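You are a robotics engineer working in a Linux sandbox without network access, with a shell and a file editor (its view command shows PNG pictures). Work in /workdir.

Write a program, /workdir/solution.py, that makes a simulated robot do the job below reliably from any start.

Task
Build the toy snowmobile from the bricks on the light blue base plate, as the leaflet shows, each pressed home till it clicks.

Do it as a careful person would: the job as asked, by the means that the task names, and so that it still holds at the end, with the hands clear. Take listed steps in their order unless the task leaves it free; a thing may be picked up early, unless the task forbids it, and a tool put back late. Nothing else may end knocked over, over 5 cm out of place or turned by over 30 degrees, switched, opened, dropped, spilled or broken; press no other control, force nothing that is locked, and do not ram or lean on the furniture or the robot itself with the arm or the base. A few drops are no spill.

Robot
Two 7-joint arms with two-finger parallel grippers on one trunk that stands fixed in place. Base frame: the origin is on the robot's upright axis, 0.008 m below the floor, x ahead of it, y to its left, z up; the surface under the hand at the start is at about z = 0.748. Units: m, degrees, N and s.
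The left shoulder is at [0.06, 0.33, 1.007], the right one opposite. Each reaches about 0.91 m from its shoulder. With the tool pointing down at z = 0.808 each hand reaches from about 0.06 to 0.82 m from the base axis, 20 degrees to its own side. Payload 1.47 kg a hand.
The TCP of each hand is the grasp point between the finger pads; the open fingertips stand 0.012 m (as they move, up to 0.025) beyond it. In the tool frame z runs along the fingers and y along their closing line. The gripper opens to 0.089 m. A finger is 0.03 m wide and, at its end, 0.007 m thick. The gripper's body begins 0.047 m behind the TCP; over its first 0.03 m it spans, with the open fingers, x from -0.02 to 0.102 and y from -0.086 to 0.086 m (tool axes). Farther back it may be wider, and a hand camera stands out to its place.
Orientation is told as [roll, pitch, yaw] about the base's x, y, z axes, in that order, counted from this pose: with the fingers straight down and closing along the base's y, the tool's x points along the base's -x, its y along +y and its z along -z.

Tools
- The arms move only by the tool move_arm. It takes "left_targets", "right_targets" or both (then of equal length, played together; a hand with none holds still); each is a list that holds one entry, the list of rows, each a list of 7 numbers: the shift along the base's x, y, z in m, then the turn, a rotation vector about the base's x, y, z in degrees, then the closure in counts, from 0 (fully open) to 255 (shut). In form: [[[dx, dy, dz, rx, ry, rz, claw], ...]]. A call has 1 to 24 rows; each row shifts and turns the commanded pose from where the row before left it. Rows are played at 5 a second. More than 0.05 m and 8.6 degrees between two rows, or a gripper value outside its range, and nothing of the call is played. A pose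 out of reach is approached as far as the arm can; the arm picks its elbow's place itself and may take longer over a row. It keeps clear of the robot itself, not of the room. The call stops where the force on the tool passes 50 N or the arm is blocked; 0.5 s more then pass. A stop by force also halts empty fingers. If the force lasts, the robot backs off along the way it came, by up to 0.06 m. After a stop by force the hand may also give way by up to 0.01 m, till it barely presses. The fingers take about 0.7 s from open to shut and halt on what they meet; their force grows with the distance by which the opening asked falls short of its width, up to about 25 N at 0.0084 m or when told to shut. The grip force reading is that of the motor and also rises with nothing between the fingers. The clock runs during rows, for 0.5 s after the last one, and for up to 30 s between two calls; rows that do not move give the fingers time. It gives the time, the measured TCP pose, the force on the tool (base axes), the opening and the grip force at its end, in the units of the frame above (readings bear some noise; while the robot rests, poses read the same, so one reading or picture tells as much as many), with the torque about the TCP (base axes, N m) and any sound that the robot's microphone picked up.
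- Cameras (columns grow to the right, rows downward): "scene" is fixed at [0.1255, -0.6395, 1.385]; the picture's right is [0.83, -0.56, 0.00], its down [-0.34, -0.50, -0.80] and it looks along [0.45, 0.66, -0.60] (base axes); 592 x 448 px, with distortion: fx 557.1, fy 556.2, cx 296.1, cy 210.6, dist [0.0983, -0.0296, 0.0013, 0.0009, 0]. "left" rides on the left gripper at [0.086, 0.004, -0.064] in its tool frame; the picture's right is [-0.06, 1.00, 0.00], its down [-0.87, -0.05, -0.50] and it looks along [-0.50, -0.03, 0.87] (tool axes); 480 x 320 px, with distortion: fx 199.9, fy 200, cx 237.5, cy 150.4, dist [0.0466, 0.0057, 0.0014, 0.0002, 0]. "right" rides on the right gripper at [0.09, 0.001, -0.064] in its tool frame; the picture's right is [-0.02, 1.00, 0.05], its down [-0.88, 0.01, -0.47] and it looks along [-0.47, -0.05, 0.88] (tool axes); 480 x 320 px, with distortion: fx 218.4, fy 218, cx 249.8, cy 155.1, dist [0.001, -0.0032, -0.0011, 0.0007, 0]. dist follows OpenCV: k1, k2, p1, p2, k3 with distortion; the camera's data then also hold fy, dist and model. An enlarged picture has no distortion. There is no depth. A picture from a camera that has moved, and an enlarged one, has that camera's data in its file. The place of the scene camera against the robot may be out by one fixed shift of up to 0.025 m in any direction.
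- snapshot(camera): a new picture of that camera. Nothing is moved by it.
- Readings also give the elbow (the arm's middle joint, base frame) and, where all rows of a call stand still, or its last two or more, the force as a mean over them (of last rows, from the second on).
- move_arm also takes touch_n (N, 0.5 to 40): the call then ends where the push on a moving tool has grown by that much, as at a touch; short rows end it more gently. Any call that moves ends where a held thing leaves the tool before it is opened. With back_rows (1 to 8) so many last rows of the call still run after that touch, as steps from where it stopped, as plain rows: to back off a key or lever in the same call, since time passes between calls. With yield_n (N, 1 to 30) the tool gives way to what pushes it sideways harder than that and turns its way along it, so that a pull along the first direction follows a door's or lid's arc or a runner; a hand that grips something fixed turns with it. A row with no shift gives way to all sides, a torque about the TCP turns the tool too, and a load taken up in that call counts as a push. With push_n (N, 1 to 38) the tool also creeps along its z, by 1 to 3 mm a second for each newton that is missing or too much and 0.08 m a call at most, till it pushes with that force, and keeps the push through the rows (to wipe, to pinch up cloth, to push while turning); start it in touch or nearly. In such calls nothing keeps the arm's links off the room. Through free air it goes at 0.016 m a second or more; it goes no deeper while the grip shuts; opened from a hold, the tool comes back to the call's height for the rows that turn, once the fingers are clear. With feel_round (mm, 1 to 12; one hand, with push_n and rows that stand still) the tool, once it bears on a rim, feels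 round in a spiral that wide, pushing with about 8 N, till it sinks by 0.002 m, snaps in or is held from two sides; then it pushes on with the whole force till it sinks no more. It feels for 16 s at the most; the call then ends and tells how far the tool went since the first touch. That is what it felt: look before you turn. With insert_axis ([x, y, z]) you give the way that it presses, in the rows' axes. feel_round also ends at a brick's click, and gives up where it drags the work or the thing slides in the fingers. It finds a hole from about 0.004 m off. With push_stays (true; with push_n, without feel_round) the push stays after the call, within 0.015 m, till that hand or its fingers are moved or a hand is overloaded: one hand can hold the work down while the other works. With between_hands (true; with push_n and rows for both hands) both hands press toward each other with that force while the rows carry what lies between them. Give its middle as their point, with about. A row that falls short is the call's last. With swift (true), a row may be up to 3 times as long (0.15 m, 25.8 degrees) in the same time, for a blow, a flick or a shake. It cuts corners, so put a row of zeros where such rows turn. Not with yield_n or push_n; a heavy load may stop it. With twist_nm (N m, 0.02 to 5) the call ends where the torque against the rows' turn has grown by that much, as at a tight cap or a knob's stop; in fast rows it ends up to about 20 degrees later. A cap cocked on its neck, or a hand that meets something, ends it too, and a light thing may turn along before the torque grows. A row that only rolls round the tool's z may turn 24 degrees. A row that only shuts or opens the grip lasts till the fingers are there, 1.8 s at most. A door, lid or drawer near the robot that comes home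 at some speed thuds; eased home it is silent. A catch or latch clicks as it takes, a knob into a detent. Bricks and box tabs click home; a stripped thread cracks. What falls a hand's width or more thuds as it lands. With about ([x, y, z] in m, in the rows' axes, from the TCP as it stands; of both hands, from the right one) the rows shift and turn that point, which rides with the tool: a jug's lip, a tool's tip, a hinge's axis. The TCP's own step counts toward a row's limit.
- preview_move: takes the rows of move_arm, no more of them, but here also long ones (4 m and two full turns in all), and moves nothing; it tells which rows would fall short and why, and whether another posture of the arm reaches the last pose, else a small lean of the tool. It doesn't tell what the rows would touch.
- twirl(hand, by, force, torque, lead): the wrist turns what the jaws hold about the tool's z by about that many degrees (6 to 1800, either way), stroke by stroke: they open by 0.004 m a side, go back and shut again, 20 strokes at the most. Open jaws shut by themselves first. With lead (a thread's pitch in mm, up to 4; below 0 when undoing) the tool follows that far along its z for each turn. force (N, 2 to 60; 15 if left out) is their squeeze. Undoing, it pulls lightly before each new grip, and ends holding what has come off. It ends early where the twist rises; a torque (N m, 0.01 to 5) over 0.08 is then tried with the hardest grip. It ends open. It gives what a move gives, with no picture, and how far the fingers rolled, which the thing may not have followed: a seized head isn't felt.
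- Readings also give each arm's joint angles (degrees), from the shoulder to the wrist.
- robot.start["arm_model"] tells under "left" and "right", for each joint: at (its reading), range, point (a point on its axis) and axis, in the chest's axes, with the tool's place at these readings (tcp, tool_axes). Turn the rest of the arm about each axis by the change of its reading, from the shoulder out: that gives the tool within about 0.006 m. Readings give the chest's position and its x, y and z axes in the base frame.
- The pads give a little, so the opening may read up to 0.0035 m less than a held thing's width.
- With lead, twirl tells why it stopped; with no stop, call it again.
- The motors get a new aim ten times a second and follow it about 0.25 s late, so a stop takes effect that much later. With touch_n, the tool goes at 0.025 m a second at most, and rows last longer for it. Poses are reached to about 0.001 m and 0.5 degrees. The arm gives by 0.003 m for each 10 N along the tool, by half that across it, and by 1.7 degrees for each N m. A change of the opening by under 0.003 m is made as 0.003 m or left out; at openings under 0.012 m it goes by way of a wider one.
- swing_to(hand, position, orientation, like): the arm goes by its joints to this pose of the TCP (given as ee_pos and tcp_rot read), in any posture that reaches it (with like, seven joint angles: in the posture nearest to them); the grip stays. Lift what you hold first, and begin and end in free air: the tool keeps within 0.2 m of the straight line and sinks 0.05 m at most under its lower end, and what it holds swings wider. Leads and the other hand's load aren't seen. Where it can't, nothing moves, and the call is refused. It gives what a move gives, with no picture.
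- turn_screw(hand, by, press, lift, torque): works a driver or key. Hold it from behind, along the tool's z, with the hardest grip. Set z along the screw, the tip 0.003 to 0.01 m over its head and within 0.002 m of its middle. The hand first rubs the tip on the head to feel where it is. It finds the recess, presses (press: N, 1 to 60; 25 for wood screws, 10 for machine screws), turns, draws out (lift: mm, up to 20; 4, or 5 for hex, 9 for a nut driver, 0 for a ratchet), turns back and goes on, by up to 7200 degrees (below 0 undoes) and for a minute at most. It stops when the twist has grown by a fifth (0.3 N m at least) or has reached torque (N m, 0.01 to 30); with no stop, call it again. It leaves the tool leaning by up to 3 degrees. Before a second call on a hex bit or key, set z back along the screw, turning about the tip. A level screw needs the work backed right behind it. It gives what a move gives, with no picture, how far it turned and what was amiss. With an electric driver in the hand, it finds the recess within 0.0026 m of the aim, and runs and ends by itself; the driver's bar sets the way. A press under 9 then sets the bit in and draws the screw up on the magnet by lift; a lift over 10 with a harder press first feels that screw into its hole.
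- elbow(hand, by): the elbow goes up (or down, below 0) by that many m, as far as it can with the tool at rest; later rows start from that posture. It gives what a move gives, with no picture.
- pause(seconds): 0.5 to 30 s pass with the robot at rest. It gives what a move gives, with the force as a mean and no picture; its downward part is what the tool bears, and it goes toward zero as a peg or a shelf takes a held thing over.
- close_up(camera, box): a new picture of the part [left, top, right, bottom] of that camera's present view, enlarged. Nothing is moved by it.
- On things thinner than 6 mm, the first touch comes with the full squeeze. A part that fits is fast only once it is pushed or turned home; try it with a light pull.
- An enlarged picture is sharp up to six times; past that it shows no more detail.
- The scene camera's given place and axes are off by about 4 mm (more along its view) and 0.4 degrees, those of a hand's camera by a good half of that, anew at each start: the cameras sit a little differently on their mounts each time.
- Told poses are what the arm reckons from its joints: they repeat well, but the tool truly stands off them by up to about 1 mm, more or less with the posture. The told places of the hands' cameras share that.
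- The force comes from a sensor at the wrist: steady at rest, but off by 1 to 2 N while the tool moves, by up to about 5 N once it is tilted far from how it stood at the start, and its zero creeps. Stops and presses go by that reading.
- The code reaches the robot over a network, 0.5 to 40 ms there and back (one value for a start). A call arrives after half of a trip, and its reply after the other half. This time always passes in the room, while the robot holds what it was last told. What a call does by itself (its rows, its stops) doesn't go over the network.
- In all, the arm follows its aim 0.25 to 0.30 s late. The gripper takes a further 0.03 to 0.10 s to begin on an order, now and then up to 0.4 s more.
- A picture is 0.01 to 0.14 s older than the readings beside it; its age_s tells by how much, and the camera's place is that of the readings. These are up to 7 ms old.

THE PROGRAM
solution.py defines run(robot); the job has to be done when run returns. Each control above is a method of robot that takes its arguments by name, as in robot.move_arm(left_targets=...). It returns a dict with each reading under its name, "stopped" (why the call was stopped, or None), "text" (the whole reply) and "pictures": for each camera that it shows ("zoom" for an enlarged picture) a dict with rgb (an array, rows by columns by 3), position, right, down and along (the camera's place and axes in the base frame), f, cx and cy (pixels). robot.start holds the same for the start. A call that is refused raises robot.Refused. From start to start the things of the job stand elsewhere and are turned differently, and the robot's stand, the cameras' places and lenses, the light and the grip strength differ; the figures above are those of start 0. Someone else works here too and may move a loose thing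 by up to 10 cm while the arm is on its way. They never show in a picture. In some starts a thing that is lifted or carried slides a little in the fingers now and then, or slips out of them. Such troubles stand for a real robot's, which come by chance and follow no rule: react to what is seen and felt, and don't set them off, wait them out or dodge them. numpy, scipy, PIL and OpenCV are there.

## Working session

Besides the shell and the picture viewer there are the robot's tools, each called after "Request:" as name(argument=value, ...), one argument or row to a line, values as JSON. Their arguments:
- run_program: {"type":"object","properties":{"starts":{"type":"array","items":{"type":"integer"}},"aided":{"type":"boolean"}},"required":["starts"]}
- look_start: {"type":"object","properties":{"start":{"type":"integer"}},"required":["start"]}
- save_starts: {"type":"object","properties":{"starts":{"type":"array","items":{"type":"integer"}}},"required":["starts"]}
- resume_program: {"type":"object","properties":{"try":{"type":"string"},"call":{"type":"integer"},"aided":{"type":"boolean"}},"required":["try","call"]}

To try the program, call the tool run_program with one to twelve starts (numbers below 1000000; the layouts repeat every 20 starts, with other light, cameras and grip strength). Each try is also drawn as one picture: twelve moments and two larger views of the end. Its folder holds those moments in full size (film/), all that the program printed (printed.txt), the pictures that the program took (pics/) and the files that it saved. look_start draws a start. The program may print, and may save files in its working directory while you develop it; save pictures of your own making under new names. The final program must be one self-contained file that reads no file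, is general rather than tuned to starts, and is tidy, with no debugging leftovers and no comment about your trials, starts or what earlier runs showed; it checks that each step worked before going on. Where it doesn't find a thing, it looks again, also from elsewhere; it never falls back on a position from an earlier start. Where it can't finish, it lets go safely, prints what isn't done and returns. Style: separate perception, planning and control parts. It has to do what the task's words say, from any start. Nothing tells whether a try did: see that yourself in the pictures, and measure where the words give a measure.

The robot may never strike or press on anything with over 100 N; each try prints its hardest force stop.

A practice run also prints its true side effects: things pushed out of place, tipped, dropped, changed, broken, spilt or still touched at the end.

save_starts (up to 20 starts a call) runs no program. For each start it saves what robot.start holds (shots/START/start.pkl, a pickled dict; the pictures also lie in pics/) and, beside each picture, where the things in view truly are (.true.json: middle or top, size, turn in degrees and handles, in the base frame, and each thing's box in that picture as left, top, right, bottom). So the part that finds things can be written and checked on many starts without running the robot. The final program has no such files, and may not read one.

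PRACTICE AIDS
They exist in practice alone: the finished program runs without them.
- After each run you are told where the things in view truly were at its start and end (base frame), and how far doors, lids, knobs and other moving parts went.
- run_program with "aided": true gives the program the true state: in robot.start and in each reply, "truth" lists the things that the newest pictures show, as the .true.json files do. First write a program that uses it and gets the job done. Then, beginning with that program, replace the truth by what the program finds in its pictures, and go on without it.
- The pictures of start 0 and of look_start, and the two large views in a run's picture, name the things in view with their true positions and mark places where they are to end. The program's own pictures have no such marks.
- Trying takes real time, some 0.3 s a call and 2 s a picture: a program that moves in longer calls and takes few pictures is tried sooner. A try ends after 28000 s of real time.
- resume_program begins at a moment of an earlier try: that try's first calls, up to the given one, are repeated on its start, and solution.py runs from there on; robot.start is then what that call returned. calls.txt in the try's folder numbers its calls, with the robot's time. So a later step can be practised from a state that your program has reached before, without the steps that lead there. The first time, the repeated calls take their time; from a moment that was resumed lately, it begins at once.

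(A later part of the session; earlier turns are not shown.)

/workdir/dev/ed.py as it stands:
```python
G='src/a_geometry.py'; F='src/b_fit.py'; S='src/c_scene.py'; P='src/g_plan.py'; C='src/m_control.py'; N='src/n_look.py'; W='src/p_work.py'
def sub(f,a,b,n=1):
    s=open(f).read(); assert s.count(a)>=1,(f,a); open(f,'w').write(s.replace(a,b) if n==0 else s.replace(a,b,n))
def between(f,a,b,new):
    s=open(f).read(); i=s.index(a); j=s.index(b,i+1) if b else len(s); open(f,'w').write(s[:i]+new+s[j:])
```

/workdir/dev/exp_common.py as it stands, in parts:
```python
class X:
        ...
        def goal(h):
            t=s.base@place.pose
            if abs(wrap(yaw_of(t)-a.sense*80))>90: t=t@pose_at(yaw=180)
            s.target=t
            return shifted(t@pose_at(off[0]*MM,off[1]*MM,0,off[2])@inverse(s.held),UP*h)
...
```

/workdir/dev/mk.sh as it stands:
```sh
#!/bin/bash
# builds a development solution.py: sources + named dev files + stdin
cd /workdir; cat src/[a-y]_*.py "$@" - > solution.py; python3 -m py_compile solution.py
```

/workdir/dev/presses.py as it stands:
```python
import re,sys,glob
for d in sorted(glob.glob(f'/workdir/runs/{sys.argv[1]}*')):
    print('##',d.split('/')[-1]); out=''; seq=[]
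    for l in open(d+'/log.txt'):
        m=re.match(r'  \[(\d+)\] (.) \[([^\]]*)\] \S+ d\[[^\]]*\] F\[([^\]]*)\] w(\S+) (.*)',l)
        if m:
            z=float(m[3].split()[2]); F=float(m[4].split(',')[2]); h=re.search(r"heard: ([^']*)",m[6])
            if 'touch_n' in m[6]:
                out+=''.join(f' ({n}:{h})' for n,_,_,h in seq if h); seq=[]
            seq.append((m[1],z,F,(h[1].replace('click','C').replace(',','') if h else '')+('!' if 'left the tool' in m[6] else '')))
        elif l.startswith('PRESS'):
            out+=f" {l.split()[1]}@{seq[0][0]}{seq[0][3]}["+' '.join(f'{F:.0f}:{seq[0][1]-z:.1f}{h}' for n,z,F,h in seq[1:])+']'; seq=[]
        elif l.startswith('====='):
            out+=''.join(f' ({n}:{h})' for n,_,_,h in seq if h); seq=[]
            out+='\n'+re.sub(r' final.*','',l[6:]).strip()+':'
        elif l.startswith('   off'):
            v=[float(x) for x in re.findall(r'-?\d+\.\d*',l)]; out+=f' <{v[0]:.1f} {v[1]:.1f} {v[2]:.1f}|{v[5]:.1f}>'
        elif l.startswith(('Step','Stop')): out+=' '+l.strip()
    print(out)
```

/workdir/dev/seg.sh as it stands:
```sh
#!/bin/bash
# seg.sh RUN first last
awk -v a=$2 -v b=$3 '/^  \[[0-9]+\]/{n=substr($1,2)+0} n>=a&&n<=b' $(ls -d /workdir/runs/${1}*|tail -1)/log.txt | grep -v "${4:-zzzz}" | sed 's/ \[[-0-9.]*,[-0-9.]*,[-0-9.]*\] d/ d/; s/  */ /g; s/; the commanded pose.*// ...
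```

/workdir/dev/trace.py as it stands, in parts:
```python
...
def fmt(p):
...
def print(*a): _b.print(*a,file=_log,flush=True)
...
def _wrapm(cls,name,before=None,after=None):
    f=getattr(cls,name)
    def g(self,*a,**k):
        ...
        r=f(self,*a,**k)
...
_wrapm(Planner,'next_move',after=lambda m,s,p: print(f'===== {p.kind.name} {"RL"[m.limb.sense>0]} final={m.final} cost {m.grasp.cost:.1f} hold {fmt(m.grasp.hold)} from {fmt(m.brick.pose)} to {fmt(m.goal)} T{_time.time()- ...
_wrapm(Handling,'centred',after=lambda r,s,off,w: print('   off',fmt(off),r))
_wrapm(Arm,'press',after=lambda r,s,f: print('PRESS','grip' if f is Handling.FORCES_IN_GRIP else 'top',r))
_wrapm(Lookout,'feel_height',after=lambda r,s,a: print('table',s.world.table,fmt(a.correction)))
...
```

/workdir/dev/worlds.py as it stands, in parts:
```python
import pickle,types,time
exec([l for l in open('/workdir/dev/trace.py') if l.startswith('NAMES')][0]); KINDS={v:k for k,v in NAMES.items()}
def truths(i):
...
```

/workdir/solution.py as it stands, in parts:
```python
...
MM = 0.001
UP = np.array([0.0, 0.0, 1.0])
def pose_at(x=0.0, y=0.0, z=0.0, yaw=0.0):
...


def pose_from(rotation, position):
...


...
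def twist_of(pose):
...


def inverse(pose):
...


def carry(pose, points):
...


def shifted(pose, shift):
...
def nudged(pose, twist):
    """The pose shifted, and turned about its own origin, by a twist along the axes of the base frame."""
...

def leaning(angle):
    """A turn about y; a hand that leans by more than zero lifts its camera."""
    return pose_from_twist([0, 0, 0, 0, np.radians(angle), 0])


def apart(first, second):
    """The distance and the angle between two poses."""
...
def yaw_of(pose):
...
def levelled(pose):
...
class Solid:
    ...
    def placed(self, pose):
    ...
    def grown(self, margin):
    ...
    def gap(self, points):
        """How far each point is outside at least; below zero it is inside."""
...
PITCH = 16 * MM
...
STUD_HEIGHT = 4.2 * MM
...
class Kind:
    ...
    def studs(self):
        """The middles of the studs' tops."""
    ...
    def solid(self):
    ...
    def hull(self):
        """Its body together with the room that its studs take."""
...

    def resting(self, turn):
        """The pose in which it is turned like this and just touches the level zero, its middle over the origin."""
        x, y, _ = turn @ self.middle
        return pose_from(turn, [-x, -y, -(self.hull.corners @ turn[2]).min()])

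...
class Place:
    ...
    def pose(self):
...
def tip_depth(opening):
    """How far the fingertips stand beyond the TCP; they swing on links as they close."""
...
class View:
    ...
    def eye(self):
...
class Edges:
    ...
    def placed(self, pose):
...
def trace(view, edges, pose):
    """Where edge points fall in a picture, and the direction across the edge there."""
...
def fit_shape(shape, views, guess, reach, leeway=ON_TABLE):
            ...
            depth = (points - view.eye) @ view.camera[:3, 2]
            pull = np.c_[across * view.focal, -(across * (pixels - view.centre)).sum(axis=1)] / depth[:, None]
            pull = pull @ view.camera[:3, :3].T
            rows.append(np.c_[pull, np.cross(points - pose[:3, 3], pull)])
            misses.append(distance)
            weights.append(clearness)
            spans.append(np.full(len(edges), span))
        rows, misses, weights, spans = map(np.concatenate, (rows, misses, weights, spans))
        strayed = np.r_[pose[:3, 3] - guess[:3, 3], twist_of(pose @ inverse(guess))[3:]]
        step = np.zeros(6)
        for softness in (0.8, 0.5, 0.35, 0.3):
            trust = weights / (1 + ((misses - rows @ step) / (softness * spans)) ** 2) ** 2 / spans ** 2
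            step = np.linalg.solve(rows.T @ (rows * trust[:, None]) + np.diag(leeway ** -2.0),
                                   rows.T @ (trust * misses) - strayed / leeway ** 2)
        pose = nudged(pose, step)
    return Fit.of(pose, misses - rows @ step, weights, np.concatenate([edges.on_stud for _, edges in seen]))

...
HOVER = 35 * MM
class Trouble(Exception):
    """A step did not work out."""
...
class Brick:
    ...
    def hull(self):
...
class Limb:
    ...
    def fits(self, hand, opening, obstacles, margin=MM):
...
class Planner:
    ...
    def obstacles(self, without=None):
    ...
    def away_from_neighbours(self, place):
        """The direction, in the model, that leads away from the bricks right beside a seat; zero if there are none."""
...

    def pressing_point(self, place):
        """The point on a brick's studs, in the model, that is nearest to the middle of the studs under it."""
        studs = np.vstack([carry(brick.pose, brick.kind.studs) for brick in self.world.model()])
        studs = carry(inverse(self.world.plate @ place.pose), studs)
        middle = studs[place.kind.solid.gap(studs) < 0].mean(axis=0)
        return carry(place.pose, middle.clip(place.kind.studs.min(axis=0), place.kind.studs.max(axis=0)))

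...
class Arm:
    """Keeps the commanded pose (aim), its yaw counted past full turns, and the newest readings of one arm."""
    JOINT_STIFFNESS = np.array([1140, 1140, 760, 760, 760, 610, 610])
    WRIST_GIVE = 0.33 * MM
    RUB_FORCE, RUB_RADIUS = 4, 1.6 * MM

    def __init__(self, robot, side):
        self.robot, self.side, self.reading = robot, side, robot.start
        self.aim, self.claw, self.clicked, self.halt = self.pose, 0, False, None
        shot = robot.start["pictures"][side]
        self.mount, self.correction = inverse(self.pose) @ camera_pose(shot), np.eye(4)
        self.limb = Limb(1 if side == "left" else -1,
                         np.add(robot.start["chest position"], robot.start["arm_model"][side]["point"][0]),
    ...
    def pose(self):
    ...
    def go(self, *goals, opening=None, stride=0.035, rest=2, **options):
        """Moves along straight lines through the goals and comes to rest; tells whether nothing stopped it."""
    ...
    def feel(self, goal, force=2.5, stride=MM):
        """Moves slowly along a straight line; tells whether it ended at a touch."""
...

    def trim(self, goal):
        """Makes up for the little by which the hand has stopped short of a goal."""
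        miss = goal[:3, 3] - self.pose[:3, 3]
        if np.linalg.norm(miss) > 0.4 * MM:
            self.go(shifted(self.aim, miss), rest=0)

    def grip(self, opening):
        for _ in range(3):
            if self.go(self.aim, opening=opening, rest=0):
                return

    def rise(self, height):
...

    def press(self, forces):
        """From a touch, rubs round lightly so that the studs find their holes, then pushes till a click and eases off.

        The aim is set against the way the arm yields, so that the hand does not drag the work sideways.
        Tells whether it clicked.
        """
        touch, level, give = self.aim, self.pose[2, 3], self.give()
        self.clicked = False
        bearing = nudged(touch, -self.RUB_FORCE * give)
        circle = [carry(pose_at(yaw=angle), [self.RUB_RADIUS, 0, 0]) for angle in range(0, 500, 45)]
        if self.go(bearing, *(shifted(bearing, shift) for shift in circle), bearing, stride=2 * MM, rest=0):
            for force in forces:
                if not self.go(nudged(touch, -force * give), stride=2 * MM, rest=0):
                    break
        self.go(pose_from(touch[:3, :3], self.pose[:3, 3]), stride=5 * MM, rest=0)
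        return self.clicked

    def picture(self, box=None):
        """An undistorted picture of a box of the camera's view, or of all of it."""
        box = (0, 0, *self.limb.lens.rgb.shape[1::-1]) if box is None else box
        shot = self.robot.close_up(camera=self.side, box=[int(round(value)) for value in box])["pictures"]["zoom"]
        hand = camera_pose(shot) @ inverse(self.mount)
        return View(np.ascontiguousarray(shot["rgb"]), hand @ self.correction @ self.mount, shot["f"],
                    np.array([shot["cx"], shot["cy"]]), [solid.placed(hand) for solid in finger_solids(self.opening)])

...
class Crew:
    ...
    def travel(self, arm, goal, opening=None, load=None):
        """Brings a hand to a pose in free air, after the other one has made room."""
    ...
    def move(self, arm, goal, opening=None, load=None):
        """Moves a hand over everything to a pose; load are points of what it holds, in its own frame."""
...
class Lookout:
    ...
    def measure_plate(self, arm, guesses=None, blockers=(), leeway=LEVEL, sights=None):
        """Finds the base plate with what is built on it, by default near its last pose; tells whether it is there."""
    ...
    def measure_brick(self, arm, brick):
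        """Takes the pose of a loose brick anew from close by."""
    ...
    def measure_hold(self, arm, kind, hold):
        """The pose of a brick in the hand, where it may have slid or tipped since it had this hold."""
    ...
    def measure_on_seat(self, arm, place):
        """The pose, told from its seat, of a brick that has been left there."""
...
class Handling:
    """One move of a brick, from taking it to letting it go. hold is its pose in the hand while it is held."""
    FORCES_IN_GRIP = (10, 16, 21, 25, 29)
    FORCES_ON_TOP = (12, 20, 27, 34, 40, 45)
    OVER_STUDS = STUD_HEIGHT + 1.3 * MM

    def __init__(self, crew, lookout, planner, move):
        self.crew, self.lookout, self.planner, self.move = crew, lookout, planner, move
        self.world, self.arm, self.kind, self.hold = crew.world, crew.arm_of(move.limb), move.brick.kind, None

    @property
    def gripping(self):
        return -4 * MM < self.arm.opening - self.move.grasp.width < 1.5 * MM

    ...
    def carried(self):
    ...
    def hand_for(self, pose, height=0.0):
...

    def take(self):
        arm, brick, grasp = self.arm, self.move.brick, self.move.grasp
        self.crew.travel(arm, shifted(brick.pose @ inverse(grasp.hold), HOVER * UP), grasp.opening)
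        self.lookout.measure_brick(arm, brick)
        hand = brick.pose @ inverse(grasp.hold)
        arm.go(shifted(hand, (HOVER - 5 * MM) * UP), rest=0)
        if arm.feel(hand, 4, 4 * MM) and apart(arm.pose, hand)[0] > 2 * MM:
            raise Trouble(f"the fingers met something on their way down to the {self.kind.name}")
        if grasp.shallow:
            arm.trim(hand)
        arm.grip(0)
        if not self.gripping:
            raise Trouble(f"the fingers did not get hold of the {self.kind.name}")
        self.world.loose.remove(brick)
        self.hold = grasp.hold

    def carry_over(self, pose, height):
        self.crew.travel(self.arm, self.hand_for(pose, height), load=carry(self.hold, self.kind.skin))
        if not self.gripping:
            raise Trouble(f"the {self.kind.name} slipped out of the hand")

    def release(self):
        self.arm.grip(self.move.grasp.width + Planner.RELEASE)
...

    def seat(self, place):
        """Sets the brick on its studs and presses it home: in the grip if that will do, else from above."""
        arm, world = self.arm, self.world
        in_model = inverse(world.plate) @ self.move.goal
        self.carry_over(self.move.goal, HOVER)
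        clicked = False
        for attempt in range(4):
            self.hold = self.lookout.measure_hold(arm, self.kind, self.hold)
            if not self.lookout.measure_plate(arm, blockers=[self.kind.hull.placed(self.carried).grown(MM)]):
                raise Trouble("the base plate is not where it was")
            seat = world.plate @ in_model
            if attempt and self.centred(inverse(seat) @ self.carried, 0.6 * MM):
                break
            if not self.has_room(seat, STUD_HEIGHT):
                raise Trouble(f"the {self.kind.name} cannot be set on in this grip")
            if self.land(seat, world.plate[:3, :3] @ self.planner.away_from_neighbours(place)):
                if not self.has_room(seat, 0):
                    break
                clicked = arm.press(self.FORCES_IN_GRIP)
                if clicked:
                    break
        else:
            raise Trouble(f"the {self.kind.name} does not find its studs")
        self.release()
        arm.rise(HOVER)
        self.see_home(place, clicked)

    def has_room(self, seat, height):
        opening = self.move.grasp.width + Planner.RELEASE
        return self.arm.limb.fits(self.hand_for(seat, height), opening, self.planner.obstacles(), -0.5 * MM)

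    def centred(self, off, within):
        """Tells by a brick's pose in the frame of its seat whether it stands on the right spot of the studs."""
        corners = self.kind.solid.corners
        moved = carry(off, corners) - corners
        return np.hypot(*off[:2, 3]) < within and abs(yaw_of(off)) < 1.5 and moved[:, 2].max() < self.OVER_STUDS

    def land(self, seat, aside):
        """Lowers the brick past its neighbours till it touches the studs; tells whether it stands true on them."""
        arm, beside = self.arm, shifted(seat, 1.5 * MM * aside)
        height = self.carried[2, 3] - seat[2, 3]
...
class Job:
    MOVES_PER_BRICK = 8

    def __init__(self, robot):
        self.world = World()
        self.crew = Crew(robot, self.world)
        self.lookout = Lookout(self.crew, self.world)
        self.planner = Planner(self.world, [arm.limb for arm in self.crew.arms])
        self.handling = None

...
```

```bash
cd /workdir && python3 - <<'E'
exec(open('dev/ed.py').read())
between(C,'    def press(self, forces):','    def picture(self','''    def press(self, forces, shift=0.0):
        """From a touch, rubs round lightly so that the studs find their holes, pushes till past a click and eases off.

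        The aim is set against the way the arm yields, so that the push does not drag the work sideways.
        shift is where the holes are believed to be. Tells whether it clicked.
        """
        touch, give = shifted(self.aim, shift), self.give()
        radii = np.interp(np.arange(46), [0, 25, 45], [0.4 * self.RUB_RADIUS, self.RUB_RADIUS, 0])
        spiral = [shifted(touch, carry(pose_at(yaw=50 * count), [radius, 0, 0])) for count, radius in enumerate(radii)]
        self.clicked = False
        if self.go(*(nudged(pose, -self.RUB_FORCE * give) for pose in [self.aim, *spiral]), rest=0):
            for force in forces:
                last = self.clicked
                if not self.go(nudged(touch, -force * give), stride=2 * MM, rest=0) or last:
                    break
        self.go(pose_from(touch[:3, :3], self.pose[:3, 3]), stride=5 * MM, rest=0)
        return self.clicked

''')
sub(C,'RUB_FORCE, RUB_RADIUS = 4, 1.6 * MM','RUB_FORCE, RUB_RADIUS = 3.5, 2.6 * MM')
between(C,'    def trim(self','    def grip(self','')
sub(W,'''        if grasp.shallow:
            arm.trim(hand)
''','''        if grasp.shallow and arm.pose[2, 3] > hand[2, 3] + 0.6 * MM:
            arm.go(shifted(hand, -0.6 * MM * UP), rest=0)
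''')
between(W,'    def seat(self, place):','\n\n# ----','''    def seat(self, place):
        """Sets the brick on its studs and presses it home: in the grip if that will do, else from above."""
        arm, world = self.arm, self.world
        in_model = inverse(world.plate) @ self.move.goal
        self.carry_over(self.move.goal, HOVER)
        for _ in range(3):
            self.hold = self.lookout.measure_hold(arm, self.kind, self.hold)
            if not self.lookout.measure_plate(arm, blockers=[self.kind.hull.placed(self.carried).grown(MM)]):
                raise Trouble("the base plate is not where it was")
            seat = world.plate @ in_model
            if not arm.limb.fits(self.hand_for(seat, STUD_HEIGHT), self.move.grasp.width, self.planner.obstacles(), -MM):
                raise Trouble(f"the {self.kind.name} cannot be set on in this grip")
            if self.land(seat, world.plate[:3, :3] @ self.planner.away_from_neighbours(place)):
                break
            arm.rise(8 * MM)
        else:
            raise Trouble(f"the {self.kind.name} does not get down to its studs")
        clicked = arm.press(self.FORCES_IN_GRIP)
        self.release()
        arm.rise(HOVER)
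        self.see_home(place, clicked)

    def land(self, seat, aside):
        """Lowers the brick past its neighbours; tells whether it came to rest as high as the studs are."""
        arm, beside = self.arm, shifted(seat, 1.5 * MM * aside)
        arm.go(self.hand_for(beside, self.carried[2, 3] - seat[2, 3]), rest=0)
        if not arm.feel(self.hand_for(beside, self.OVER_STUDS), 4, 3 * MM):
            arm.go(self.hand_for(seat, self.OVER_STUDS), rest=0)
            arm.feel(self.hand_for(seat), 2)
        if not self.gripping:
            raise Trouble(f"the {self.kind.name} slipped out of the hand")
        return self.carried[2, 3] - seat[2, 3] < self.OVER_STUDS

    def see_home(self, place, clicked):
        """Looks whether the brick is all the way down, and presses on its studs till it is and has clicked."""
        for attempt in range(5):
            off = self.lookout.measure_on_seat(self.arm, place)
            if np.hypot(*off[:2, 3]) > 4 * MM or abs(yaw_of(off)) > 4:
                raise Trouble(f"the {self.kind.name} stands off its studs")
            if off[2, 3] < (2 if clicked else 1) * MM and (clicked or attempt > 1):
                self.world.built.append(place)
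                return
            if attempt < 4:
                clicked |= self.press_on_top(place, off if off[2, 3] > 2 * MM else np.eye(4))
        raise Trouble(f"the {self.kind.name} does not go home")

    def press_on_top(self, place, off):
        """Presses with the shut fingertips on a brick that stands this far off its seat; tells whether it clicked."""
        arm, plate = self.arm, self.world.plate
        astray = (plate @ place.pose)[:3, :2] @ off[:2, 3]
        point = carry(plate, self.planner.pressing_point(place)) + astray
        hand = pose_at(*(point + tip_depth(0) * UP), yaw_of(arm.aim))
        arm.grip(0)
        arm.go(shifted(hand, (STUD_HEIGHT + 3 * MM) * UP), stride=10 * MM, rest=0)
        clicked = arm.feel(shifted(hand, -3 * MM * UP)) and arm.press(self.FORCES_ON_TOP, -astray)
        arm.rise(20 * MM)
        arm.grip(50 * MM)
        return clicked
''')
sub('dev/trace.py',"_wrapm(Handling,'centred',after=lambda r,s,off,w: print('   off',fmt(off),r))","_wrapm(Lookout,'measure_on_seat',after=lambda r,*a: print('   off',fmt(r)))\n_wrapm(Handling,'land',after=lambda r,s,seat,a: print('   off',fmt(inverse(seat)@s.carried),r))")
sub('dev/presses.py',"        elif l.startswith(('Step','Stop'))","        elif l.startswith(('Step','Stop','OFFS','DRAW'))")
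E
cat > dev/offs.py <<'E'
_offs=iter([(1,0,0),(0,1.2,0),(0.9,0.9,0),(1.2,0,0),(0,-1.2,0),(0,1,0),(0,0.5,0.8),(1,0,0),(0,1,1.5),(0,1.3,0),(1.6,0,0),(0,1.2,0),(1.4,1.4,0)]+[(0,0,0)]*100)
_land=Handling.land
def _l2(self,seat,aside):
    if not hasattr(self,'_o'):
        self._o=o=next(_offs); print('OFFSET',o); seat=seat@pose_at(o[0]*MM,o[1]*MM,0,o[2])
    return _land(self,seat,aside)
Handling.land=_l2
E
dev/mk.sh dev/trace.py dev/offs.py </dev/null; sed -i 's/MOVES_PER_BRICK = 8/MOVES_PER_BRICK = 3/' solution.py
```

```text
(no output)
```

Request:
run_program(
  starts=[20,26,38],
)

```text
start 20: the program crashed; ended at 166 s after 102 calls; force stops 0; side effects: sled is still touched; picture: runs/018_start20/film.png
truly, at the start (base frame, m): light blue base plate middle [0.51, -0.061, 0.753], turned 173.0 degrees; black one-by-four building plate middle [0.419, 0.22, 0.753], turned 109.0 degrees; black one-by-four building plate middle [0.529, -0.244, 0.753], turned 109.0 degrees; grey two-by-four building plate middle [0.454, 0.316, 0.753], turned 106.0 degrees; black two-by-four brick middle [0.587, -0.258, 0.759], turned 84.0 degrees; grey two-by-four brick middle [0.663, -0.294, 0.759], turned -34.0 degrees; red two-by-six building plate middle [0.652, 0.303, 0.753], turned 104.0 degrees; red two-by-two building plate middle [0.413, -0.243, 0.753], turned 55.0 degrees; black two-by-three brick middle [0.42, -0.308, 0.759], turned 162.0 degrees; red two-by-two brick middle [0.647, -0.002, 0.759], turned 92.0 degrees; red two-by-three sloped brick middle [0.572, 0.243, 0.759], turned 163.0 degrees; white two-by-two sloped brick middle [0.644, 0.135, 0.759], turned 100.0 degrees; green two-by-two brick middle [0.519, 0.037, 0.759],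 turned 118.0 degrees; yellow two-by-two brick middle [0.52, 0.104, 0.759], turned -88.0 degrees; leaflet middle [0.834, 0.003, 0.88], turned -101.0 degrees
truly, at the end (base frame, m): light blue base plate middle [0.518, -0.062, 0.753], turned 172.0 degrees; black one-by-four building plate middle [0.419, 0.22, 0.753], turned 109.0 degrees; black one-by-four building plate middle [0.467, -0.03, 0.763], turned 172.0 degrees; grey two-by-four building plate middle [0.454, 0.316, 0.753], turned 106.0 degrees; black two-by-four brick middle [0.587, -0.258, 0.759], turned 84.0 degrees; grey two-by-four brick middle [0.663, -0.294, 0.759], turned -34.0 degrees; red two-by-six building plate middle [0.652, 0.303, 0.753], turned 104.0 degrees; red two-by-two brick middle [0.647, -0.002, 0.759], turned 92.0 degrees; red two-by-three sloped brick middle [0.572, 0.243, 0.759], turned 163.0 degrees; white two-by-two sloped brick middle [0.644, 0.135, 0.759], turned 100.0 degrees; green two-by-two brick middle [0.519, 0.037, 0.759], turned 118.0 degrees; yellow two-by-two brick middle [0.52, 0.104, 0.759], turned -88.0 degrees; leaflet middle [0.834, 0.003, 0.88], turned -101.0 degrees
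Traceback (most recent call last):
  File "solution.py", line 1668, in run
    job.build()
    ~~~~~~~~~^^
  File "solution.py", line 1613, in build
    self.work_on(place)
    ~~~~~~~~~~~~^^^^^^^
  File "solution.py", line 1722, in g
    r=f(self,*a,**k)
  File "solution.py", line 1631, in work_on
    self.handling.seat(place)
    ~~~~~~~~~~~~~~~~~~^^^^^^^
  File "solution.py", line 1551, in seat
    self.see_home(place, clicked)
    ~~~~~~~~~~~~~^^^^^^^^^^^^^^^^
  File "solution.py", line 1574, in see_home
    clicked |= self.press_on_top(place, off if off[2, 3] > 2 * MM else np.eye(4))
               ~~~~~~~~~~~~~~~~~^^^^^^^^^^^^^^^^^^^^^^^^^^^^^^^^^^^^^^^^^^^^^^^^^
  File "solution.py", line 1585, in press_on_top
    clicked = arm.feel(shifted(hand, -3 * MM * UP)) and arm.press(self.FORCES_ON_TOP, -astray)
                                                        ~~~~~~~~~^^^^^^^^^^^^^^^^^^^^^^^^^^^^^
  File "solution.py", line 1723, in g
    if after: after(r,self,*a,**k)
              ~~~~~^^^^^^^^^^^^^^^
TypeError: <lambda>() takes 3 positional arguments but 4 were given

start 26: the program ran to its end; ended at 316 s after 282 calls; force stops 0; side effects: none; picture: runs/018_start26/film.png
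truly, at the start (base frame, m): light blue base plate middle [0.545, 0.053, 0.737], turned 118.0 degrees; black one-by-four building plate middle [0.481, 0.363, 0.737], turned 134.0 degrees; black one-by-four building plate middle [0.372, 0.243, 0.737], turned -47.0 degrees; grey two-by-four building plate middle [0.656, 0.335, 0.737], turned -116.0 degrees; black two-by-four brick middle [0.643, 0.237, 0.743], turned -143.0 degrees; grey two-by-four brick middle [0.47, 0.279, 0.743], turned 123.0 degrees; red two-by-six building plate middle [0.531, -0.116, 0.737], turned 62.0 degrees; red two-by-two building plate middle [0.473, -0.065, 0.737], turned 101.0 degrees; black two-by-three brick middle [0.433, 0.026, 0.743], turned -130.0 degrees; red two-by-two brick middle [0.327, 0.218, 0.743], turned 65.0 degrees; red two-by-three sloped brick middle [0.403, -0.261, 0.743], turned 122.0 degrees; white two-by-two sloped brick middle [0.341, 0.314, 0.743], turned 91.0 degrees; green two-by-two brick middle [0.542, -0.203, 0.743], turned 96.0 degrees; yellow two-by-two brick middle [0.647, 0.138, 0.743], turned -82.0 degrees; white peg tub middle [0.442, -0.491, 0.75], turned -110.0 degrees
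truly, at the end (base frame, m): light blue base plate middle [0.55, 0.048, 0.737], turned 118.0 degrees; black one-by-four building plate middle [0.551, 0.347, 0.737], turned 126.0 degrees; black one-by-four building plate middle [0.545, 0.107, 0.747], turned -61.0 degrees; grey two-by-four building plate middle [0.656, 0.335, 0.737], turned -116.0 degrees; black two-by-four brick middle [0.643, 0.237, 0.743], turned -143.0 degrees; grey two-by-four brick middle [0.47, 0.279, 0.743], turned 123.0 degrees; red two-by-six building plate middle [0.531, -0.116, 0.737], turned 62.0 degrees; red two-by-two building plate middle [0.473, -0.065, 0.737], turned 101.0 degrees; black two-by-three brick middle [0.433, 0.026, 0.743], turned -130.0 degrees; red two-by-two brick middle [0.327, 0.217, 0.743], turned 65.0 degrees; red two-by-three sloped brick middle [0.403, -0.261, 0.743], turned 122.0 degrees; white two-by-two sloped brick middle [0.341, 0.314, 0.743], turned 91.0 degrees; green two-by-two brick middle [0.542, -0.203, 0.743], turned 96.0 degrees; yellow two-by-two brick middle [0.647, 0.138, 0.743], turned -82.0 degrees; white peg tub middle [0.442, -0.491, 0.75], turned -110.0 degrees; yellow peg middle [0.565, -0.501, 0.74], turned -117.0 degrees

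start 38: the program crashed; ended at 188 s after 101 calls; force stops 0; side effects: sled is still touched; picture: runs/018_start38/film.png
truly, at the start (base frame, m): light blue base plate middle [0.686, 0.043, 0.746], turned -3.0 degrees; black one-by-four building plate middle [0.456, 0.237, 0.746], turned 132.0 degrees; black one-by-four building plate middle [0.659, 0.358, 0.746], turned -83.0 degrees; grey two-by-four building plate middle [0.499, -0.091, 0.746], turned 82.0 degrees; black two-by-four brick middle [0.491, 0.068, 0.752], turned -32.0 degrees; grey two-by-four brick middle [0.745, 0.293, 0.752], turned 103.0 degrees; red two-by-six building plate middle [0.517, 0.221, 0.746], turned -79.0 degrees; red two-by-two building plate middle [0.513, -0.21, 0.746], turned 99.0 degrees; black two-by-three brick middle [0.767, 0.373, 0.752], turned -66.0 degrees; red two-by-two brick middle [0.49, -0.296, 0.752], turned 84.0 degrees; red two-by-three sloped brick middle [0.671, -0.261, 0.752], turned 58.0 degrees; white two-by-two sloped brick middle [0.817, 0.206, 0.752], turned 52.0 degrees; green two-by-two brick middle [0.603, 0.386, 0.752], turned 108.0 degrees; yellow two-by-two brick middle [0.589, 0.244, 0.752], turned -104.0 degrees
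truly, at the end (base frame, m): light blue base plate middle [0.649, 0.059, 0.746], turned -2.0 degrees; black one-by-four building plate middle [0.696, 0.033, 0.753], turned 178.0 degrees; black one-by-four building plate middle [0.659, 0.358, 0.746], turned -83.0 degrees; grey two-by-four building plate middle [0.499, -0.091, 0.746], turned 82.0 degrees; black two-by-four brick middle [0.491, 0.068, 0.752], turned -32.0 degrees; red two-by-six building plate middle [0.517, 0.221, 0.746], turned -79.0 degrees; red two-by-two building plate middle [0.513, -0.21, 0.746], turned 99.0 degrees; black two-by-three brick middle [0.767, 0.373, 0.752], turned -66.0 degrees; red two-by-two brick middle [0.49, -0.296, 0.752], turned 84.0 degrees; red two-by-three sloped brick middle [0.671, -0.261, 0.752], turned 58.0 degrees; white two-by-two sloped brick middle [0.817, 0.206, 0.752], turned 52.0 degrees; green two-by-two brick middle [0.603, 0.386, 0.752], turned 108.0 degrees; yellow two-by-two brick middle [0.589, 0.244, 0.752], turned -104.0 degrees; leaflet middle [0.953, -0.051, 0.873], turned -77.0 degrees; white peg tub middle [0.602, -0.603, 0.759], turned -122.0 degrees
Traceback (most recent call last):
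  File "solution.py", line 1668, in run
    job.build()
    ~~~~~~~~~^^
  File "solution.py", line 1613, in build
    self.work_on(place)
    ~~~~~~~~~~~~^^^^^^^
  File "solution.py", line 1722, in g
    r=f(self,*a,**k)
  File "solution.py", line 1631, in work_on
    self.handling.seat(place)
    ~~~~~~~~~~~~~~~~~~^^^^^^^
  File "solution.py", line 1551, in seat
    self.see_home(place, clicked)
    ~~~~~~~~~~~~~^^^^^^^^^^^^^^^^
  File "solution.py", line 1574, in see_home
    clicked |= self.press_on_top(place, off if off[2, 3] > 2 * MM else np.eye(4))
               ~~~~~~~~~~~~~~~~~^^^^^^^^^^^^^^^^^^^^^^^^^^^^^^^^^^^^^^^^^^^^^^^^^
  File "solution.py", line 1585, in press_on_top
    clicked = arm.feel(shifted(hand, -3 * MM * UP)) and arm.press(self.FORCES_ON_TOP, -astray)
                                                        ~~~~~~~~~^^^^^^^^^^^^^^^^^^^^^^^^^^^^^
  File "solution.py", line 1723, in g
    if after: after(r,self,*a,**k)
              ~~~~~^^^^^^^^^^^^^^^
TypeError: <lambda>() takes 3 positional arguments but 4 were given
```

```bash
cd /workdir && sed -i "s/after=lambda r,s,f: print('PRESS'/after=lambda r,s,f,*a: print('PRESS'/" dev/trace.py && cat >> dev/trace.py <<'E'
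_run=run
def run(robot):
    try: _run(robot)
    except Exception:
        import traceback; print('Stop CRASH',traceback.format_exc()[-900:]); raise SystemExit(1)
E
python3 dev/presses.py 018; dev/seg.sh 018_start20 74 90 '^loc' | cut -c1-130; dev/seg.sh 018_start26 66 84 | cut -c1-130
```

```text
## 018_start20

black 1x4 plate R: OFFSET (1, 0, 0) <0.3 -0.5 3.9|-0.1> grip@78[4:0.4 4:0.1 10:0.1 16:0.2 22:0.3 26:0.4 29:0.6 0:0.6] <2.1 0.1 3.7|-0.4>
## 018_start26

black 1x4 plate L: OFFSET (1, 0, 0) <0.3 -0.2 4.3|0.1> grip@71[3:0.2 3:0.3 11:0.3 15:0.4 21:0.5 26:1.4 28:1.7 0:1.7] <6.2 0.6 4.2|-0.3> Step 2: the black 1x4 plate stands off its studs.
black 1x4 plate L: OFFSET (0, 1.2, 0) <-0.0 -0.3 14.3|-0.1> <0.2 -0.0 14.6|-0.1> <0.3 0.6 14.8|-0.1> Step 2: the black 1x4 plate does not get down to its studs.
black 1x4 plate L: Step 2: the black 1x4 plate is not where it was. Stopping: the black 1x4 plate could not be put on.
## 018_start38
 DRAW [-0.0364  0.0166  0.    ]
black 1x4 plate L: OFFSET (1, 0, 0) <-0.3 0.5 3.3|0.2> grip@81[4:0.3 4:0.5 11:0.8 16:0.7 20:0.8 24:0.8 29:0.8 1:0.8] <-0.1 -0.2 2.5|0.2>
 [75] r [464.1 -31.2 815.2] d[ 0.2 -0.2 0. ] F[-0.2,0.2,0.1] w15.6 
 [76] r [463.6 -30.9 786.9] d[-0.3 0.1 0.3] F[0.0,0.5,0.2] w15.6 {'touch_n': 4} 
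 [77] r [463.6 -30.9 786.8] d[-0.3 0.1 0.2] F[0.1,0.5,0.3] w15.6 
 [78] r [463.7 -30.7 785. ] d[-0.2 0.3 0. ] F[-0.1,0.4,0.7] w15.6 {'touch_n': 2} STOP 
 off [ 0.33 -0.46 3.9 ] [-0.3 -0.13 -0.15] True
 [79] r [465.4 -31.2 784.6] d[ 0.1 -0.6 1.7] F[-0.7,-0.7,4.1] w15.6 
 [80] r [463.6 -30.9 784.9] d[0.6 0.5 2. ] F[0.3,0.4,3.5] w15.6 
 [81] r [463.6 -31. 784.9] d[2.1 1.1 6. ] F[0.7,-0.2,10.2] w15.6 
 [82] r [463.7 -31.1 784.8] d[3.7 1.7 9.5] F[-0.6,0.4,16.3] w15.6 
 [83] r [463.7 -31.1 784.7] d[ 4.9 2.2 12.5] F[-1.4,-0.2,21.9] w15.6 
 [84] r [463.6 -31.1 784.6] d[ 5.8 2.7 14.8] F[0.2,-0.5,26.1] w15.6 
 [85] r [463.8 -31.1 784.4] d[ 7. 3.1 17.1] F[0.5,-0.2,29.2] w15.6 
 [86] r [463.3 -31. 784.4] d[-0.5 0.1 -0. ] F[-0.3,0.7,0.5] w15.6 
PRESS grip False
 [87] r [463.4 -30.9 784.2] d[-0.4 0.2 -0.2] F[-0.5,0.6,-0.1] w24.0 
 [88] r [463.8 -30.5 819.1] d[-0. 0.6 -0.3] F[-0.1,0.6,0.2] w24.0 
 plate [510.76 -61.45 747.9 ] [ -0.03 -0.01 172.5 ] s0.87 o0.98 n1107 moved 0.9
 off [2.15 0.06 3.72] [ 0.05 -0.16 -0.39]
 [68] l [543.6 107.1 799.7] d[ 0.1 -0.4 -0.2] F[0.0,-0.1,0.1] w15.6 
 [69] l [543.4 107.8 771. ] d[-0.1 0.3 0.4] F[0.0,-0.1,-0.1] w15.6 {'touch_n': 4} 
 [70] l [543.3 107.8 771.1] d[-0.2 0.3 0.5] F[0.0,0.0,0.0] w15.6 
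 [71] l [543.6 107.8 769.4] d[0.1 0.3 0. ] F[0.2,-0.1,0.5] w15.6 {'touch_n': 2} STOP 
 off [ 0.27 -0.17 4.32] [ 0.19 -0.05 0.14] True
 [72] l [545.1 107.5 769.2] d[ 0.3 -1.1 2.1] F[-0.3,-1.2,3.2] w15.6 
 [73] l [543.4 107.4 769.1] d[ 0.9 -0.3 2. ] F[0.1,0.2,3.0] w15.6 
 [74] l [543.3 107.4 769.1] d[ 2.6 -0.8 6.3] F[-0.4,0.2,10.7] w15.6 
 [75] l [543.4 107.4 769. ] d[ 4.4 -1.2 10.1] F[0.8,-0.8,15.4] w15.6 
 [76] l [543.5 107.5 768.9] d[ 5.9 -1.5 13.3] F[-0.3,-0.4,21.1] w15.6 
 [77] l [543.4 107.7 768. ] d[ 6.9 -1.5 15. ] F[-1.0,-0.1,25.5] w15.6 
 [78] l [543.4 107.6 767.7] d[ 8. -1.9 17.3] F[1.2,-1.0,27.8] w15.6 
 [79] l [543.1 107.7 767.7] d[-0.3 0.1 -0. ] F[-0.1,-0.1,0.2] w15.6 
PRESS grip False
 [80] l [543.2 107.7 767.6] d[-0.2 0.1 -0.1] F[-0.1,-0.2,-0.1] w23.9 
 [81] l [543.3 107.8 802.5] d[-0.1 0.2 -0.2] F[0.0,-0.1,-0.2] w23.9 
loc#31 1 [548.36 48.22 731.57] [ -0.01 0. 117.95] s0.90 o0.98 n1219 0.1s
 plate [548.36 48.22 731.58] [ -0.01 0. 117.95] s0.90 o0.98 n1219 moved 5.8
loc#32 1 [543.57 107.08 742.2 ] [ 0.02 -0.07 117.69] s0.78 o0.92 n341 0.1s
 off [6.24 0.64 4.22] [ 0.03 -0.07 -0.27]
Step 2: the black 1x4 plate stands off its studs.
 [84] l [543.3 107.8 802.4] d[-0.1 0.2 -0.3] F[0.0,-0.2,-0.3] w23.9 
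```

```bash
cd /workdir && python3 - <<'E'
exec(open('dev/ed.py').read())
between(C,'    def press(self, forces','    def picture(self','''    def press(self, forces):
        """From a touch, pushes down with growing force till one step past a click, and eases off; tells if it clicked.

        The aim is set against the way the arm yields, so that the push does not drag the work sideways.
        """
        touch, give = self.pose, self.give()
        for force in forces:
            last = self.clicked
            if not self.go(nudged(touch, -force * give), stride=2 * MM, rest=0) or last:
                break
        self.go(pose_from(touch[:3, :3], self.pose[:3, 3]), stride=5 * MM, rest=0)
        return self.clicked

''')
sub(C,'    RUB_FORCE, RUB_RADIUS = 3.5, 2.6 * MM\n','')
sub(G,'''def leaning(angle):''','''def nudge_to(goal, pose):
    """The twist by which a pose has to be nudged to become the goal."""
    return np.r_[goal[:3, 3] - pose[:3, 3], twist_of(goal @ inverse(pose))[3:]]


def leaning(angle):''')
sub(F,'strayed = np.r_[pose[:3, 3] - guess[:3, 3], twist_of(pose @ inverse(guess))[3:]]','strayed = nudge_to(pose, guess)')
between(W,'    def take(self):','    def carry_over','''    def take(self):
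        brick, grasp = self.move.brick, self.move.grasp
        self.crew.travel(self.arm, shifted(brick.pose @ inverse(grasp.hold), HOVER * UP), grasp.opening)
        self.lookout.measure_brick(self.arm, brick)
        self.pinch(brick.pose)
        self.world.loose.remove(brick)

    def pinch(self, pose):
        """From above, goes down round the brick, which lies in this pose, and shuts the fingers on it."""
        arm, grasp = self.arm, self.move.grasp
        hand = pose @ inverse(grasp.hold)
        arm.go(shifted(hand, (HOVER - 5 * MM) * UP), opening=grasp.opening, rest=0)
        if arm.feel(hand, 4, 4 * MM) and apart(arm.pose, hand)[0] > 2 * MM:
            raise Trouble(f"the fingers met something on their way down to the {self.kind.name}")
        if grasp.shallow and arm.pose[2, 3] > hand[2, 3] + 0.6 * MM:
            arm.go(shifted(hand, -0.6 * MM * UP), rest=0)
        arm.grip(0)
        if not self.gripping:
            raise Trouble(f"the fingers did not get hold of the {self.kind.name}")
        self.hold = grasp.hold

''')
between(W,'    def seat(self, place):','\n\n# ----','''    def seat(self, place):
        """Sets the brick on its studs and presses it home; if it will not go, takes it again and aims a little aside."""
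        arm, world = self.arm, self.world
        turned = inverse(world.plate @ place.pose) @ self.move.goal
        self.carry_over(self.move.goal, HOVER)
        for along, across in self.SEARCH:
            arm.clicked = False
            self.set_on(place, pose_at(along, across) @ turned)
            arm.press(self.FORCES_IN_GRIP)
            self.release()
            arm.rise(HOVER)
            off = self.see_home(place)
            if place in world.built:
                return
            if np.hypot(*off[:2, 3]) > 5 * MM or abs(yaw_of(off)) > 8:
                raise Trouble(f"the {self.kind.name} has come off its studs")
            self.pinch(levelled(world.plate @ place.pose @ off @ turned))
            arm.rise(3 * MM)
        raise Trouble(f"the {self.kind.name} does not find its studs")

    def set_on(self, place, offset):
        """Looks at the brick and the model, and lowers the brick till it rests on the studs of its seat."""
        arm, world = self.arm, self.world
        for _ in range(3):
            self.hold = self.lookout.measure_hold(arm, self.kind, self.hold)
            if not self.lookout.measure_plate(arm, blockers=[self.kind.hull.placed(self.carried).grown(MM)]):
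                raise Trouble("the base plate is not where it was")
            seat = world.plate @ place.pose @ offset
            if not arm.limb.fits(self.hand_for(seat, STUD_HEIGHT), self.move.grasp.width, self.planner.obstacles(), -MM):
                raise Trouble(f"the {self.kind.name} cannot be set on in this grip")
            beside = shifted(seat, 1.5 * MM * world.plate[:3, :3] @ self.planner.away_from_neighbours(place))
            arm.go(self.hand_for(beside, self.height_over(seat)), rest=0)
            if not arm.feel(self.hand_for(beside, self.OVER_STUDS), 4, 3 * MM):
                self.land(seat)
            if not self.gripping:
                raise Trouble(f"the {self.kind.name} slipped out of the hand")
            if self.height_over(seat) < self.OVER_STUDS:
                return
            arm.rise(8 * MM)
        raise Trouble(f"the {self.kind.name} does not get down to its studs")

    def height_over(self, seat):
        return self.carried[2, 3] - seat[2, 3]

    def land(self, seat):
        """From just over the studs, lines the brick up by the arm's readings and lowers it to a touch."""
        arm, over = self.arm, shifted(seat, self.OVER_STUDS * UP)
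        for within in MM * np.array([0.35, 0.4, 0.5, np.inf]):
            for gain in (1, 0.7, 0.6, 0.6, 0.6):
                arm.go(self.hand_for(nudged(arm.aim @ self.hold, gain * nudge_to(over, self.carried))), rest=0)
                if self.kind.astray(inverse(seat) @ self.carried) < 0.27 * MM:
                    break
            arm.feel(shifted(arm.aim, -10 * MM * UP), 2, 0.7 * MM)
            if self.kind.astray(inverse(seat) @ self.carried) < within or self.height_over(seat) < self.IN_HOLES:
                return
            arm.go(shifted(arm.aim, 1.5 * MM * UP), rest=0)

    def see_home(self, place):
        """Presses on the brick from above while that can bring it home; gives its pose as told from its seat."""
        for pressed in range(4):
            off = self.lookout.measure_on_seat(self.arm, place)
            if off[2, 3] < 2 * MM if self.arm.clicked else off[2, 3] < 0.7 * MM and pressed > 1:
                self.world.built.append(place)
                return off
            if off[2, 3] > 2.6 * MM and (pressed or self.kind.astray(off) > MM):
                return off
            if pressed < 3:
                self.press_on_top(place, off, pressed)
        raise Trouble(f"the {self.kind.name} does not go home")

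    def press_on_top(self, place, off, pressed):
        """Presses with the shut fingertips on a brick: at first over the studs that bear it, then at its higher end."""
        arm, plate = self.arm, self.world.plate
        point = self.planner.pressing_point(place, np.sign(off[2, 0]) * (0, PITCH, -PITCH)[pressed])
        hand = pose_at(*(carry(plate, point) + tip_depth(0) * UP), yaw_of(arm.aim))
        arm.grip(0)
        arm.go(shifted(hand, (STUD_HEIGHT + 3 * MM) * UP), stride=10 * MM, rest=0)
        if arm.feel(shifted(hand, -3 * MM * UP)):
            arm.press(self.FORCES_ON_TOP)
        arm.rise(20 * MM)
        arm.grip(50 * MM)
''')
sub(W,'''    OVER_STUDS = STUD_HEIGHT + 1.3 * MM
''','''    OVER_STUDS, IN_HOLES = STUD_HEIGHT + 1.3 * MM, STUD_HEIGHT - 0.8 * MM
    SEARCH = MM * np.array([(0, 0), (0, 0), (0.5, 0), (-0.5, 0), (0, 0.5), (0, -0.5), (1, 0), (-1, 0)])
''')
sub(P,'''    def pressing_point(self, place):
        """The point on a brick's studs, in the model, that is nearest to the middle of the studs under it."""''','''    def pressing_point(self, place, along):
        """The point on a brick's studs, in the model, this far along it from the middle of the studs that bear it."""''')
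sub(P,'middle = studs[place.kind.solid.gap(studs) < 0].mean(axis=0)','middle = studs[place.kind.solid.gap(studs) < 0].mean(axis=0) + [along, 0, 0]')
sub(G,'''    def resting(self, turn):''','''    def astray(self, off):
        """How far its worst hole is beside its stud when it has this pose in the frame of its seat."""
        holes = np.array([(x, y, 0) for x in (1, -1) for y in (1, -1)]) * (self.size - PITCH) / 2
        return np.linalg.norm((carry(off, holes) - holes)[:, :2], axis=1).max()

    def resting(self, turn):''')
E
dev/mk.sh dev/trace.py </dev/null; sed -i 's/MOVES_PER_BRICK = 8/MOVES_PER_BRICK = 3/' solution.py
```

```text
(no output)
```

Request:
run_program(
  starts=[20,26,38],
)

```text
start 20: the program crashed; ended at 137 s after 99 calls; force stops 0; side effects: sled is still touched; picture: runs/019_start20/film.png
truly, at the start (base frame, m): light blue base plate middle [0.51, -0.061, 0.753], turned 173.0 degrees; black one-by-four building plate middle [0.419, 0.22, 0.753], turned 109.0 degrees; black one-by-four building plate middle [0.529, -0.244, 0.753], turned 109.0 degrees; grey two-by-four building plate middle [0.454, 0.316, 0.753], turned 106.0 degrees; black two-by-four brick middle [0.587, -0.258, 0.759], turned 84.0 degrees; grey two-by-four brick middle [0.663, -0.294, 0.759], turned -34.0 degrees; red two-by-six building plate middle [0.652, 0.303, 0.753], turned 104.0 degrees; red two-by-two building plate middle [0.413, -0.243, 0.753], turned 55.0 degrees; black two-by-three brick middle [0.42, -0.308, 0.759], turned 162.0 degrees; red two-by-two brick middle [0.647, -0.002, 0.759], turned 92.0 degrees; red two-by-three sloped brick middle [0.572, 0.243, 0.759], turned 163.0 degrees; white two-by-two sloped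 brick middle [0.644, 0.135, 0.759], turned 100.0 degrees; green two-by-two brick middle [0.519, 0.037, 0.759], turned 118.0 degrees; yellow two-by-two brick middle [0.52, 0.104, 0.759], turned -88.0 degrees; leaflet middle [0.834, 0.003, 0.88], turned -101.0 degrees
truly, at the end (base frame, m): light blue base plate middle [0.51, -0.061, 0.753], turned 172.0 degrees; black one-by-four building plate middle [0.419, 0.22, 0.753], turned 109.0 degrees; black one-by-four building plate middle [0.466, -0.03, 0.763], turned 172.0 degrees; grey two-by-four building plate middle [0.454, 0.316, 0.753], turned 106.0 degrees; black two-by-four brick middle [0.587, -0.258, 0.759], turned 84.0 degrees; grey two-by-four brick middle [0.663, -0.294, 0.759], turned -34.0 degrees; red two-by-six building plate middle [0.652, 0.303, 0.753], turned 104.0 degrees; red two-by-two brick middle [0.647, -0.002, 0.759], turned 92.0 degrees; red two-by-three sloped brick middle [0.572, 0.243, 0.759], turned 163.0 degrees; white two-by-two sloped brick middle [0.644, 0.135, 0.759], turned 100.0 degrees; green two-by-two brick middle [0.519, 0.037, 0.759], turned 118.0 degrees; yellow two-by-two brick middle [0.52, 0.104, 0.759], turned -88.0 degrees; leaflet middle [0.834, 0.003, 0.88], turned -101.0 degrees

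start 26: the program crashed; ended at 119 s after 73 calls; force stops 0; side effects: sled is still touched; picture: runs/019_start26/film.png
truly, at the start (base frame, m): light blue base plate middle [0.545, 0.053, 0.737], turned 118.0 degrees; black one-by-four building plate middle [0.481, 0.363, 0.737], turned 134.0 degrees; black one-by-four building plate middle [0.372, 0.243, 0.737], turned -47.0 degrees; grey two-by-four building plate middle [0.656, 0.335, 0.737], turned -116.0 degrees; black two-by-four brick middle [0.643, 0.237, 0.743], turned -143.0 degrees; grey two-by-four brick middle [0.47, 0.279, 0.743], turned 123.0 degrees; red two-by-six building plate middle [0.531, -0.116, 0.737], turned 62.0 degrees; red two-by-two building plate middle [0.473, -0.065, 0.737], turned 101.0 degrees; black two-by-three brick middle [0.433, 0.026, 0.743], turned -130.0 degrees; red two-by-two brick middle [0.327, 0.218, 0.743], turned 65.0 degrees; red two-by-three sloped brick middle [0.403, -0.261, 0.743], turned 122.0 degrees; white two-by-two sloped brick middle [0.341, 0.314, 0.743], turned 91.0 degrees; green two-by-two brick middle [0.542, -0.203, 0.743], turned 96.0 degrees; yellow two-by-two brick middle [0.647, 0.138, 0.743], turned -82.0 degrees; white peg tub middle [0.442, -0.491, 0.75], turned -110.0 degrees
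truly, at the end (base frame, m): light blue base plate middle [0.545, 0.053, 0.737], turned 118.0 degrees; black one-by-four building plate middle [0.481, 0.363, 0.737], turned 134.0 degrees; black one-by-four building plate middle [0.543, 0.107, 0.747], turned -62.0 degrees; grey two-by-four building plate middle [0.656, 0.335, 0.737], turned -116.0 degrees; black two-by-four brick middle [0.643, 0.237, 0.743], turned -143.0 degrees; grey two-by-four brick middle [0.47, 0.279, 0.743], turned 123.0 degrees; red two-by-six building plate middle [0.531, -0.116, 0.737], turned 62.0 degrees; red two-by-two building plate middle [0.473, -0.065, 0.737], turned 101.0 degrees; black two-by-three brick middle [0.433, 0.026, 0.743], turned -130.0 degrees; red two-by-two brick middle [0.326, 0.218, 0.743], turned 65.0 degrees; red two-by-three sloped brick middle [0.403, -0.261, 0.743], turned 122.0 degrees; white two-by-two sloped brick middle [0.341, 0.314, 0.743], turned 91.0 degrees; green two-by-two brick middle [0.542, -0.203, 0.743], turned 96.0 degrees; yellow two-by-two brick middle [0.647, 0.138, 0.743], turned -82.0 degrees; leaflet middle [0.83, 0.132, 0.864], turned -89.0 degrees; white peg tub middle [0.442, -0.491, 0.75], turned -110.0 degrees

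start 38: the program crashed; ended at 150 s after 89 calls; force stops 0; side effects: sled is still touched; picture: runs/019_start38/film.png
truly, at the start (base frame, m): light blue base plate middle [0.686, 0.043, 0.746], turned -3.0 degrees; black one-by-four building plate middle [0.456, 0.237, 0.746], turned 132.0 degrees; black one-by-four building plate middle [0.659, 0.358, 0.746], turned -83.0 degrees; grey two-by-four building plate middle [0.499, -0.091, 0.746], turned 82.0 degrees; black two-by-four brick middle [0.491, 0.068, 0.752], turned -32.0 degrees; grey two-by-four brick middle [0.745, 0.293, 0.752], turned 103.0 degrees; red two-by-six building plate middle [0.517, 0.221, 0.746], turned -79.0 degrees; red two-by-two building plate middle [0.513, -0.21, 0.746], turned 99.0 degrees; black two-by-three brick middle [0.767, 0.373, 0.752], turned -66.0 degrees; red two-by-two brick middle [0.49, -0.296, 0.752], turned 84.0 degrees; red two-by-three sloped brick middle [0.671, -0.261, 0.752], turned 58.0 degrees; white two-by-two sloped brick middle [0.817, 0.206, 0.752], turned 52.0 degrees; green two-by-two brick middle [0.603, 0.386, 0.752], turned 108.0 degrees; yellow two-by-two brick middle [0.589, 0.244, 0.752], turned -104.0 degrees
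truly, at the end (base frame, m): light blue base plate middle [0.65, 0.059, 0.746], turned -3.0 degrees; black one-by-four building plate middle [0.603, 0.086, 0.756], turned 177.0 degrees; grey two-by-four building plate middle [0.499, -0.091, 0.746], turned 82.0 degrees; black two-by-four brick middle [0.491, 0.068, 0.752], turned -32.0 degrees; grey two-by-four brick middle [0.745, 0.293, 0.752], turned 103.0 degrees; red two-by-six building plate middle [0.517, 0.221, 0.746], turned -79.0 degrees; red two-by-two building plate middle [0.513, -0.21, 0.746], turned 99.0 degrees; black two-by-three brick middle [0.767, 0.373, 0.752], turned -66.0 degrees; red two-by-two brick middle [0.49, -0.296, 0.752], turned 84.0 degrees; red two-by-three sloped brick middle [0.671, -0.261, 0.752], turned 58.0 degrees; white two-by-two sloped brick middle [0.817, 0.206, 0.752], turned 52.0 degrees; green two-by-two brick middle [0.603, 0.386, 0.752], turned 108.0 degrees; yellow two-by-two brick middle [0.589, 0.244, 0.752], turned -104.0 degrees; leaflet middle [0.953, -0.051, 0.873], turned -77.0 degrees; white peg tub middle [0.602, -0.603, 0.759], turned -122.0 degrees
```

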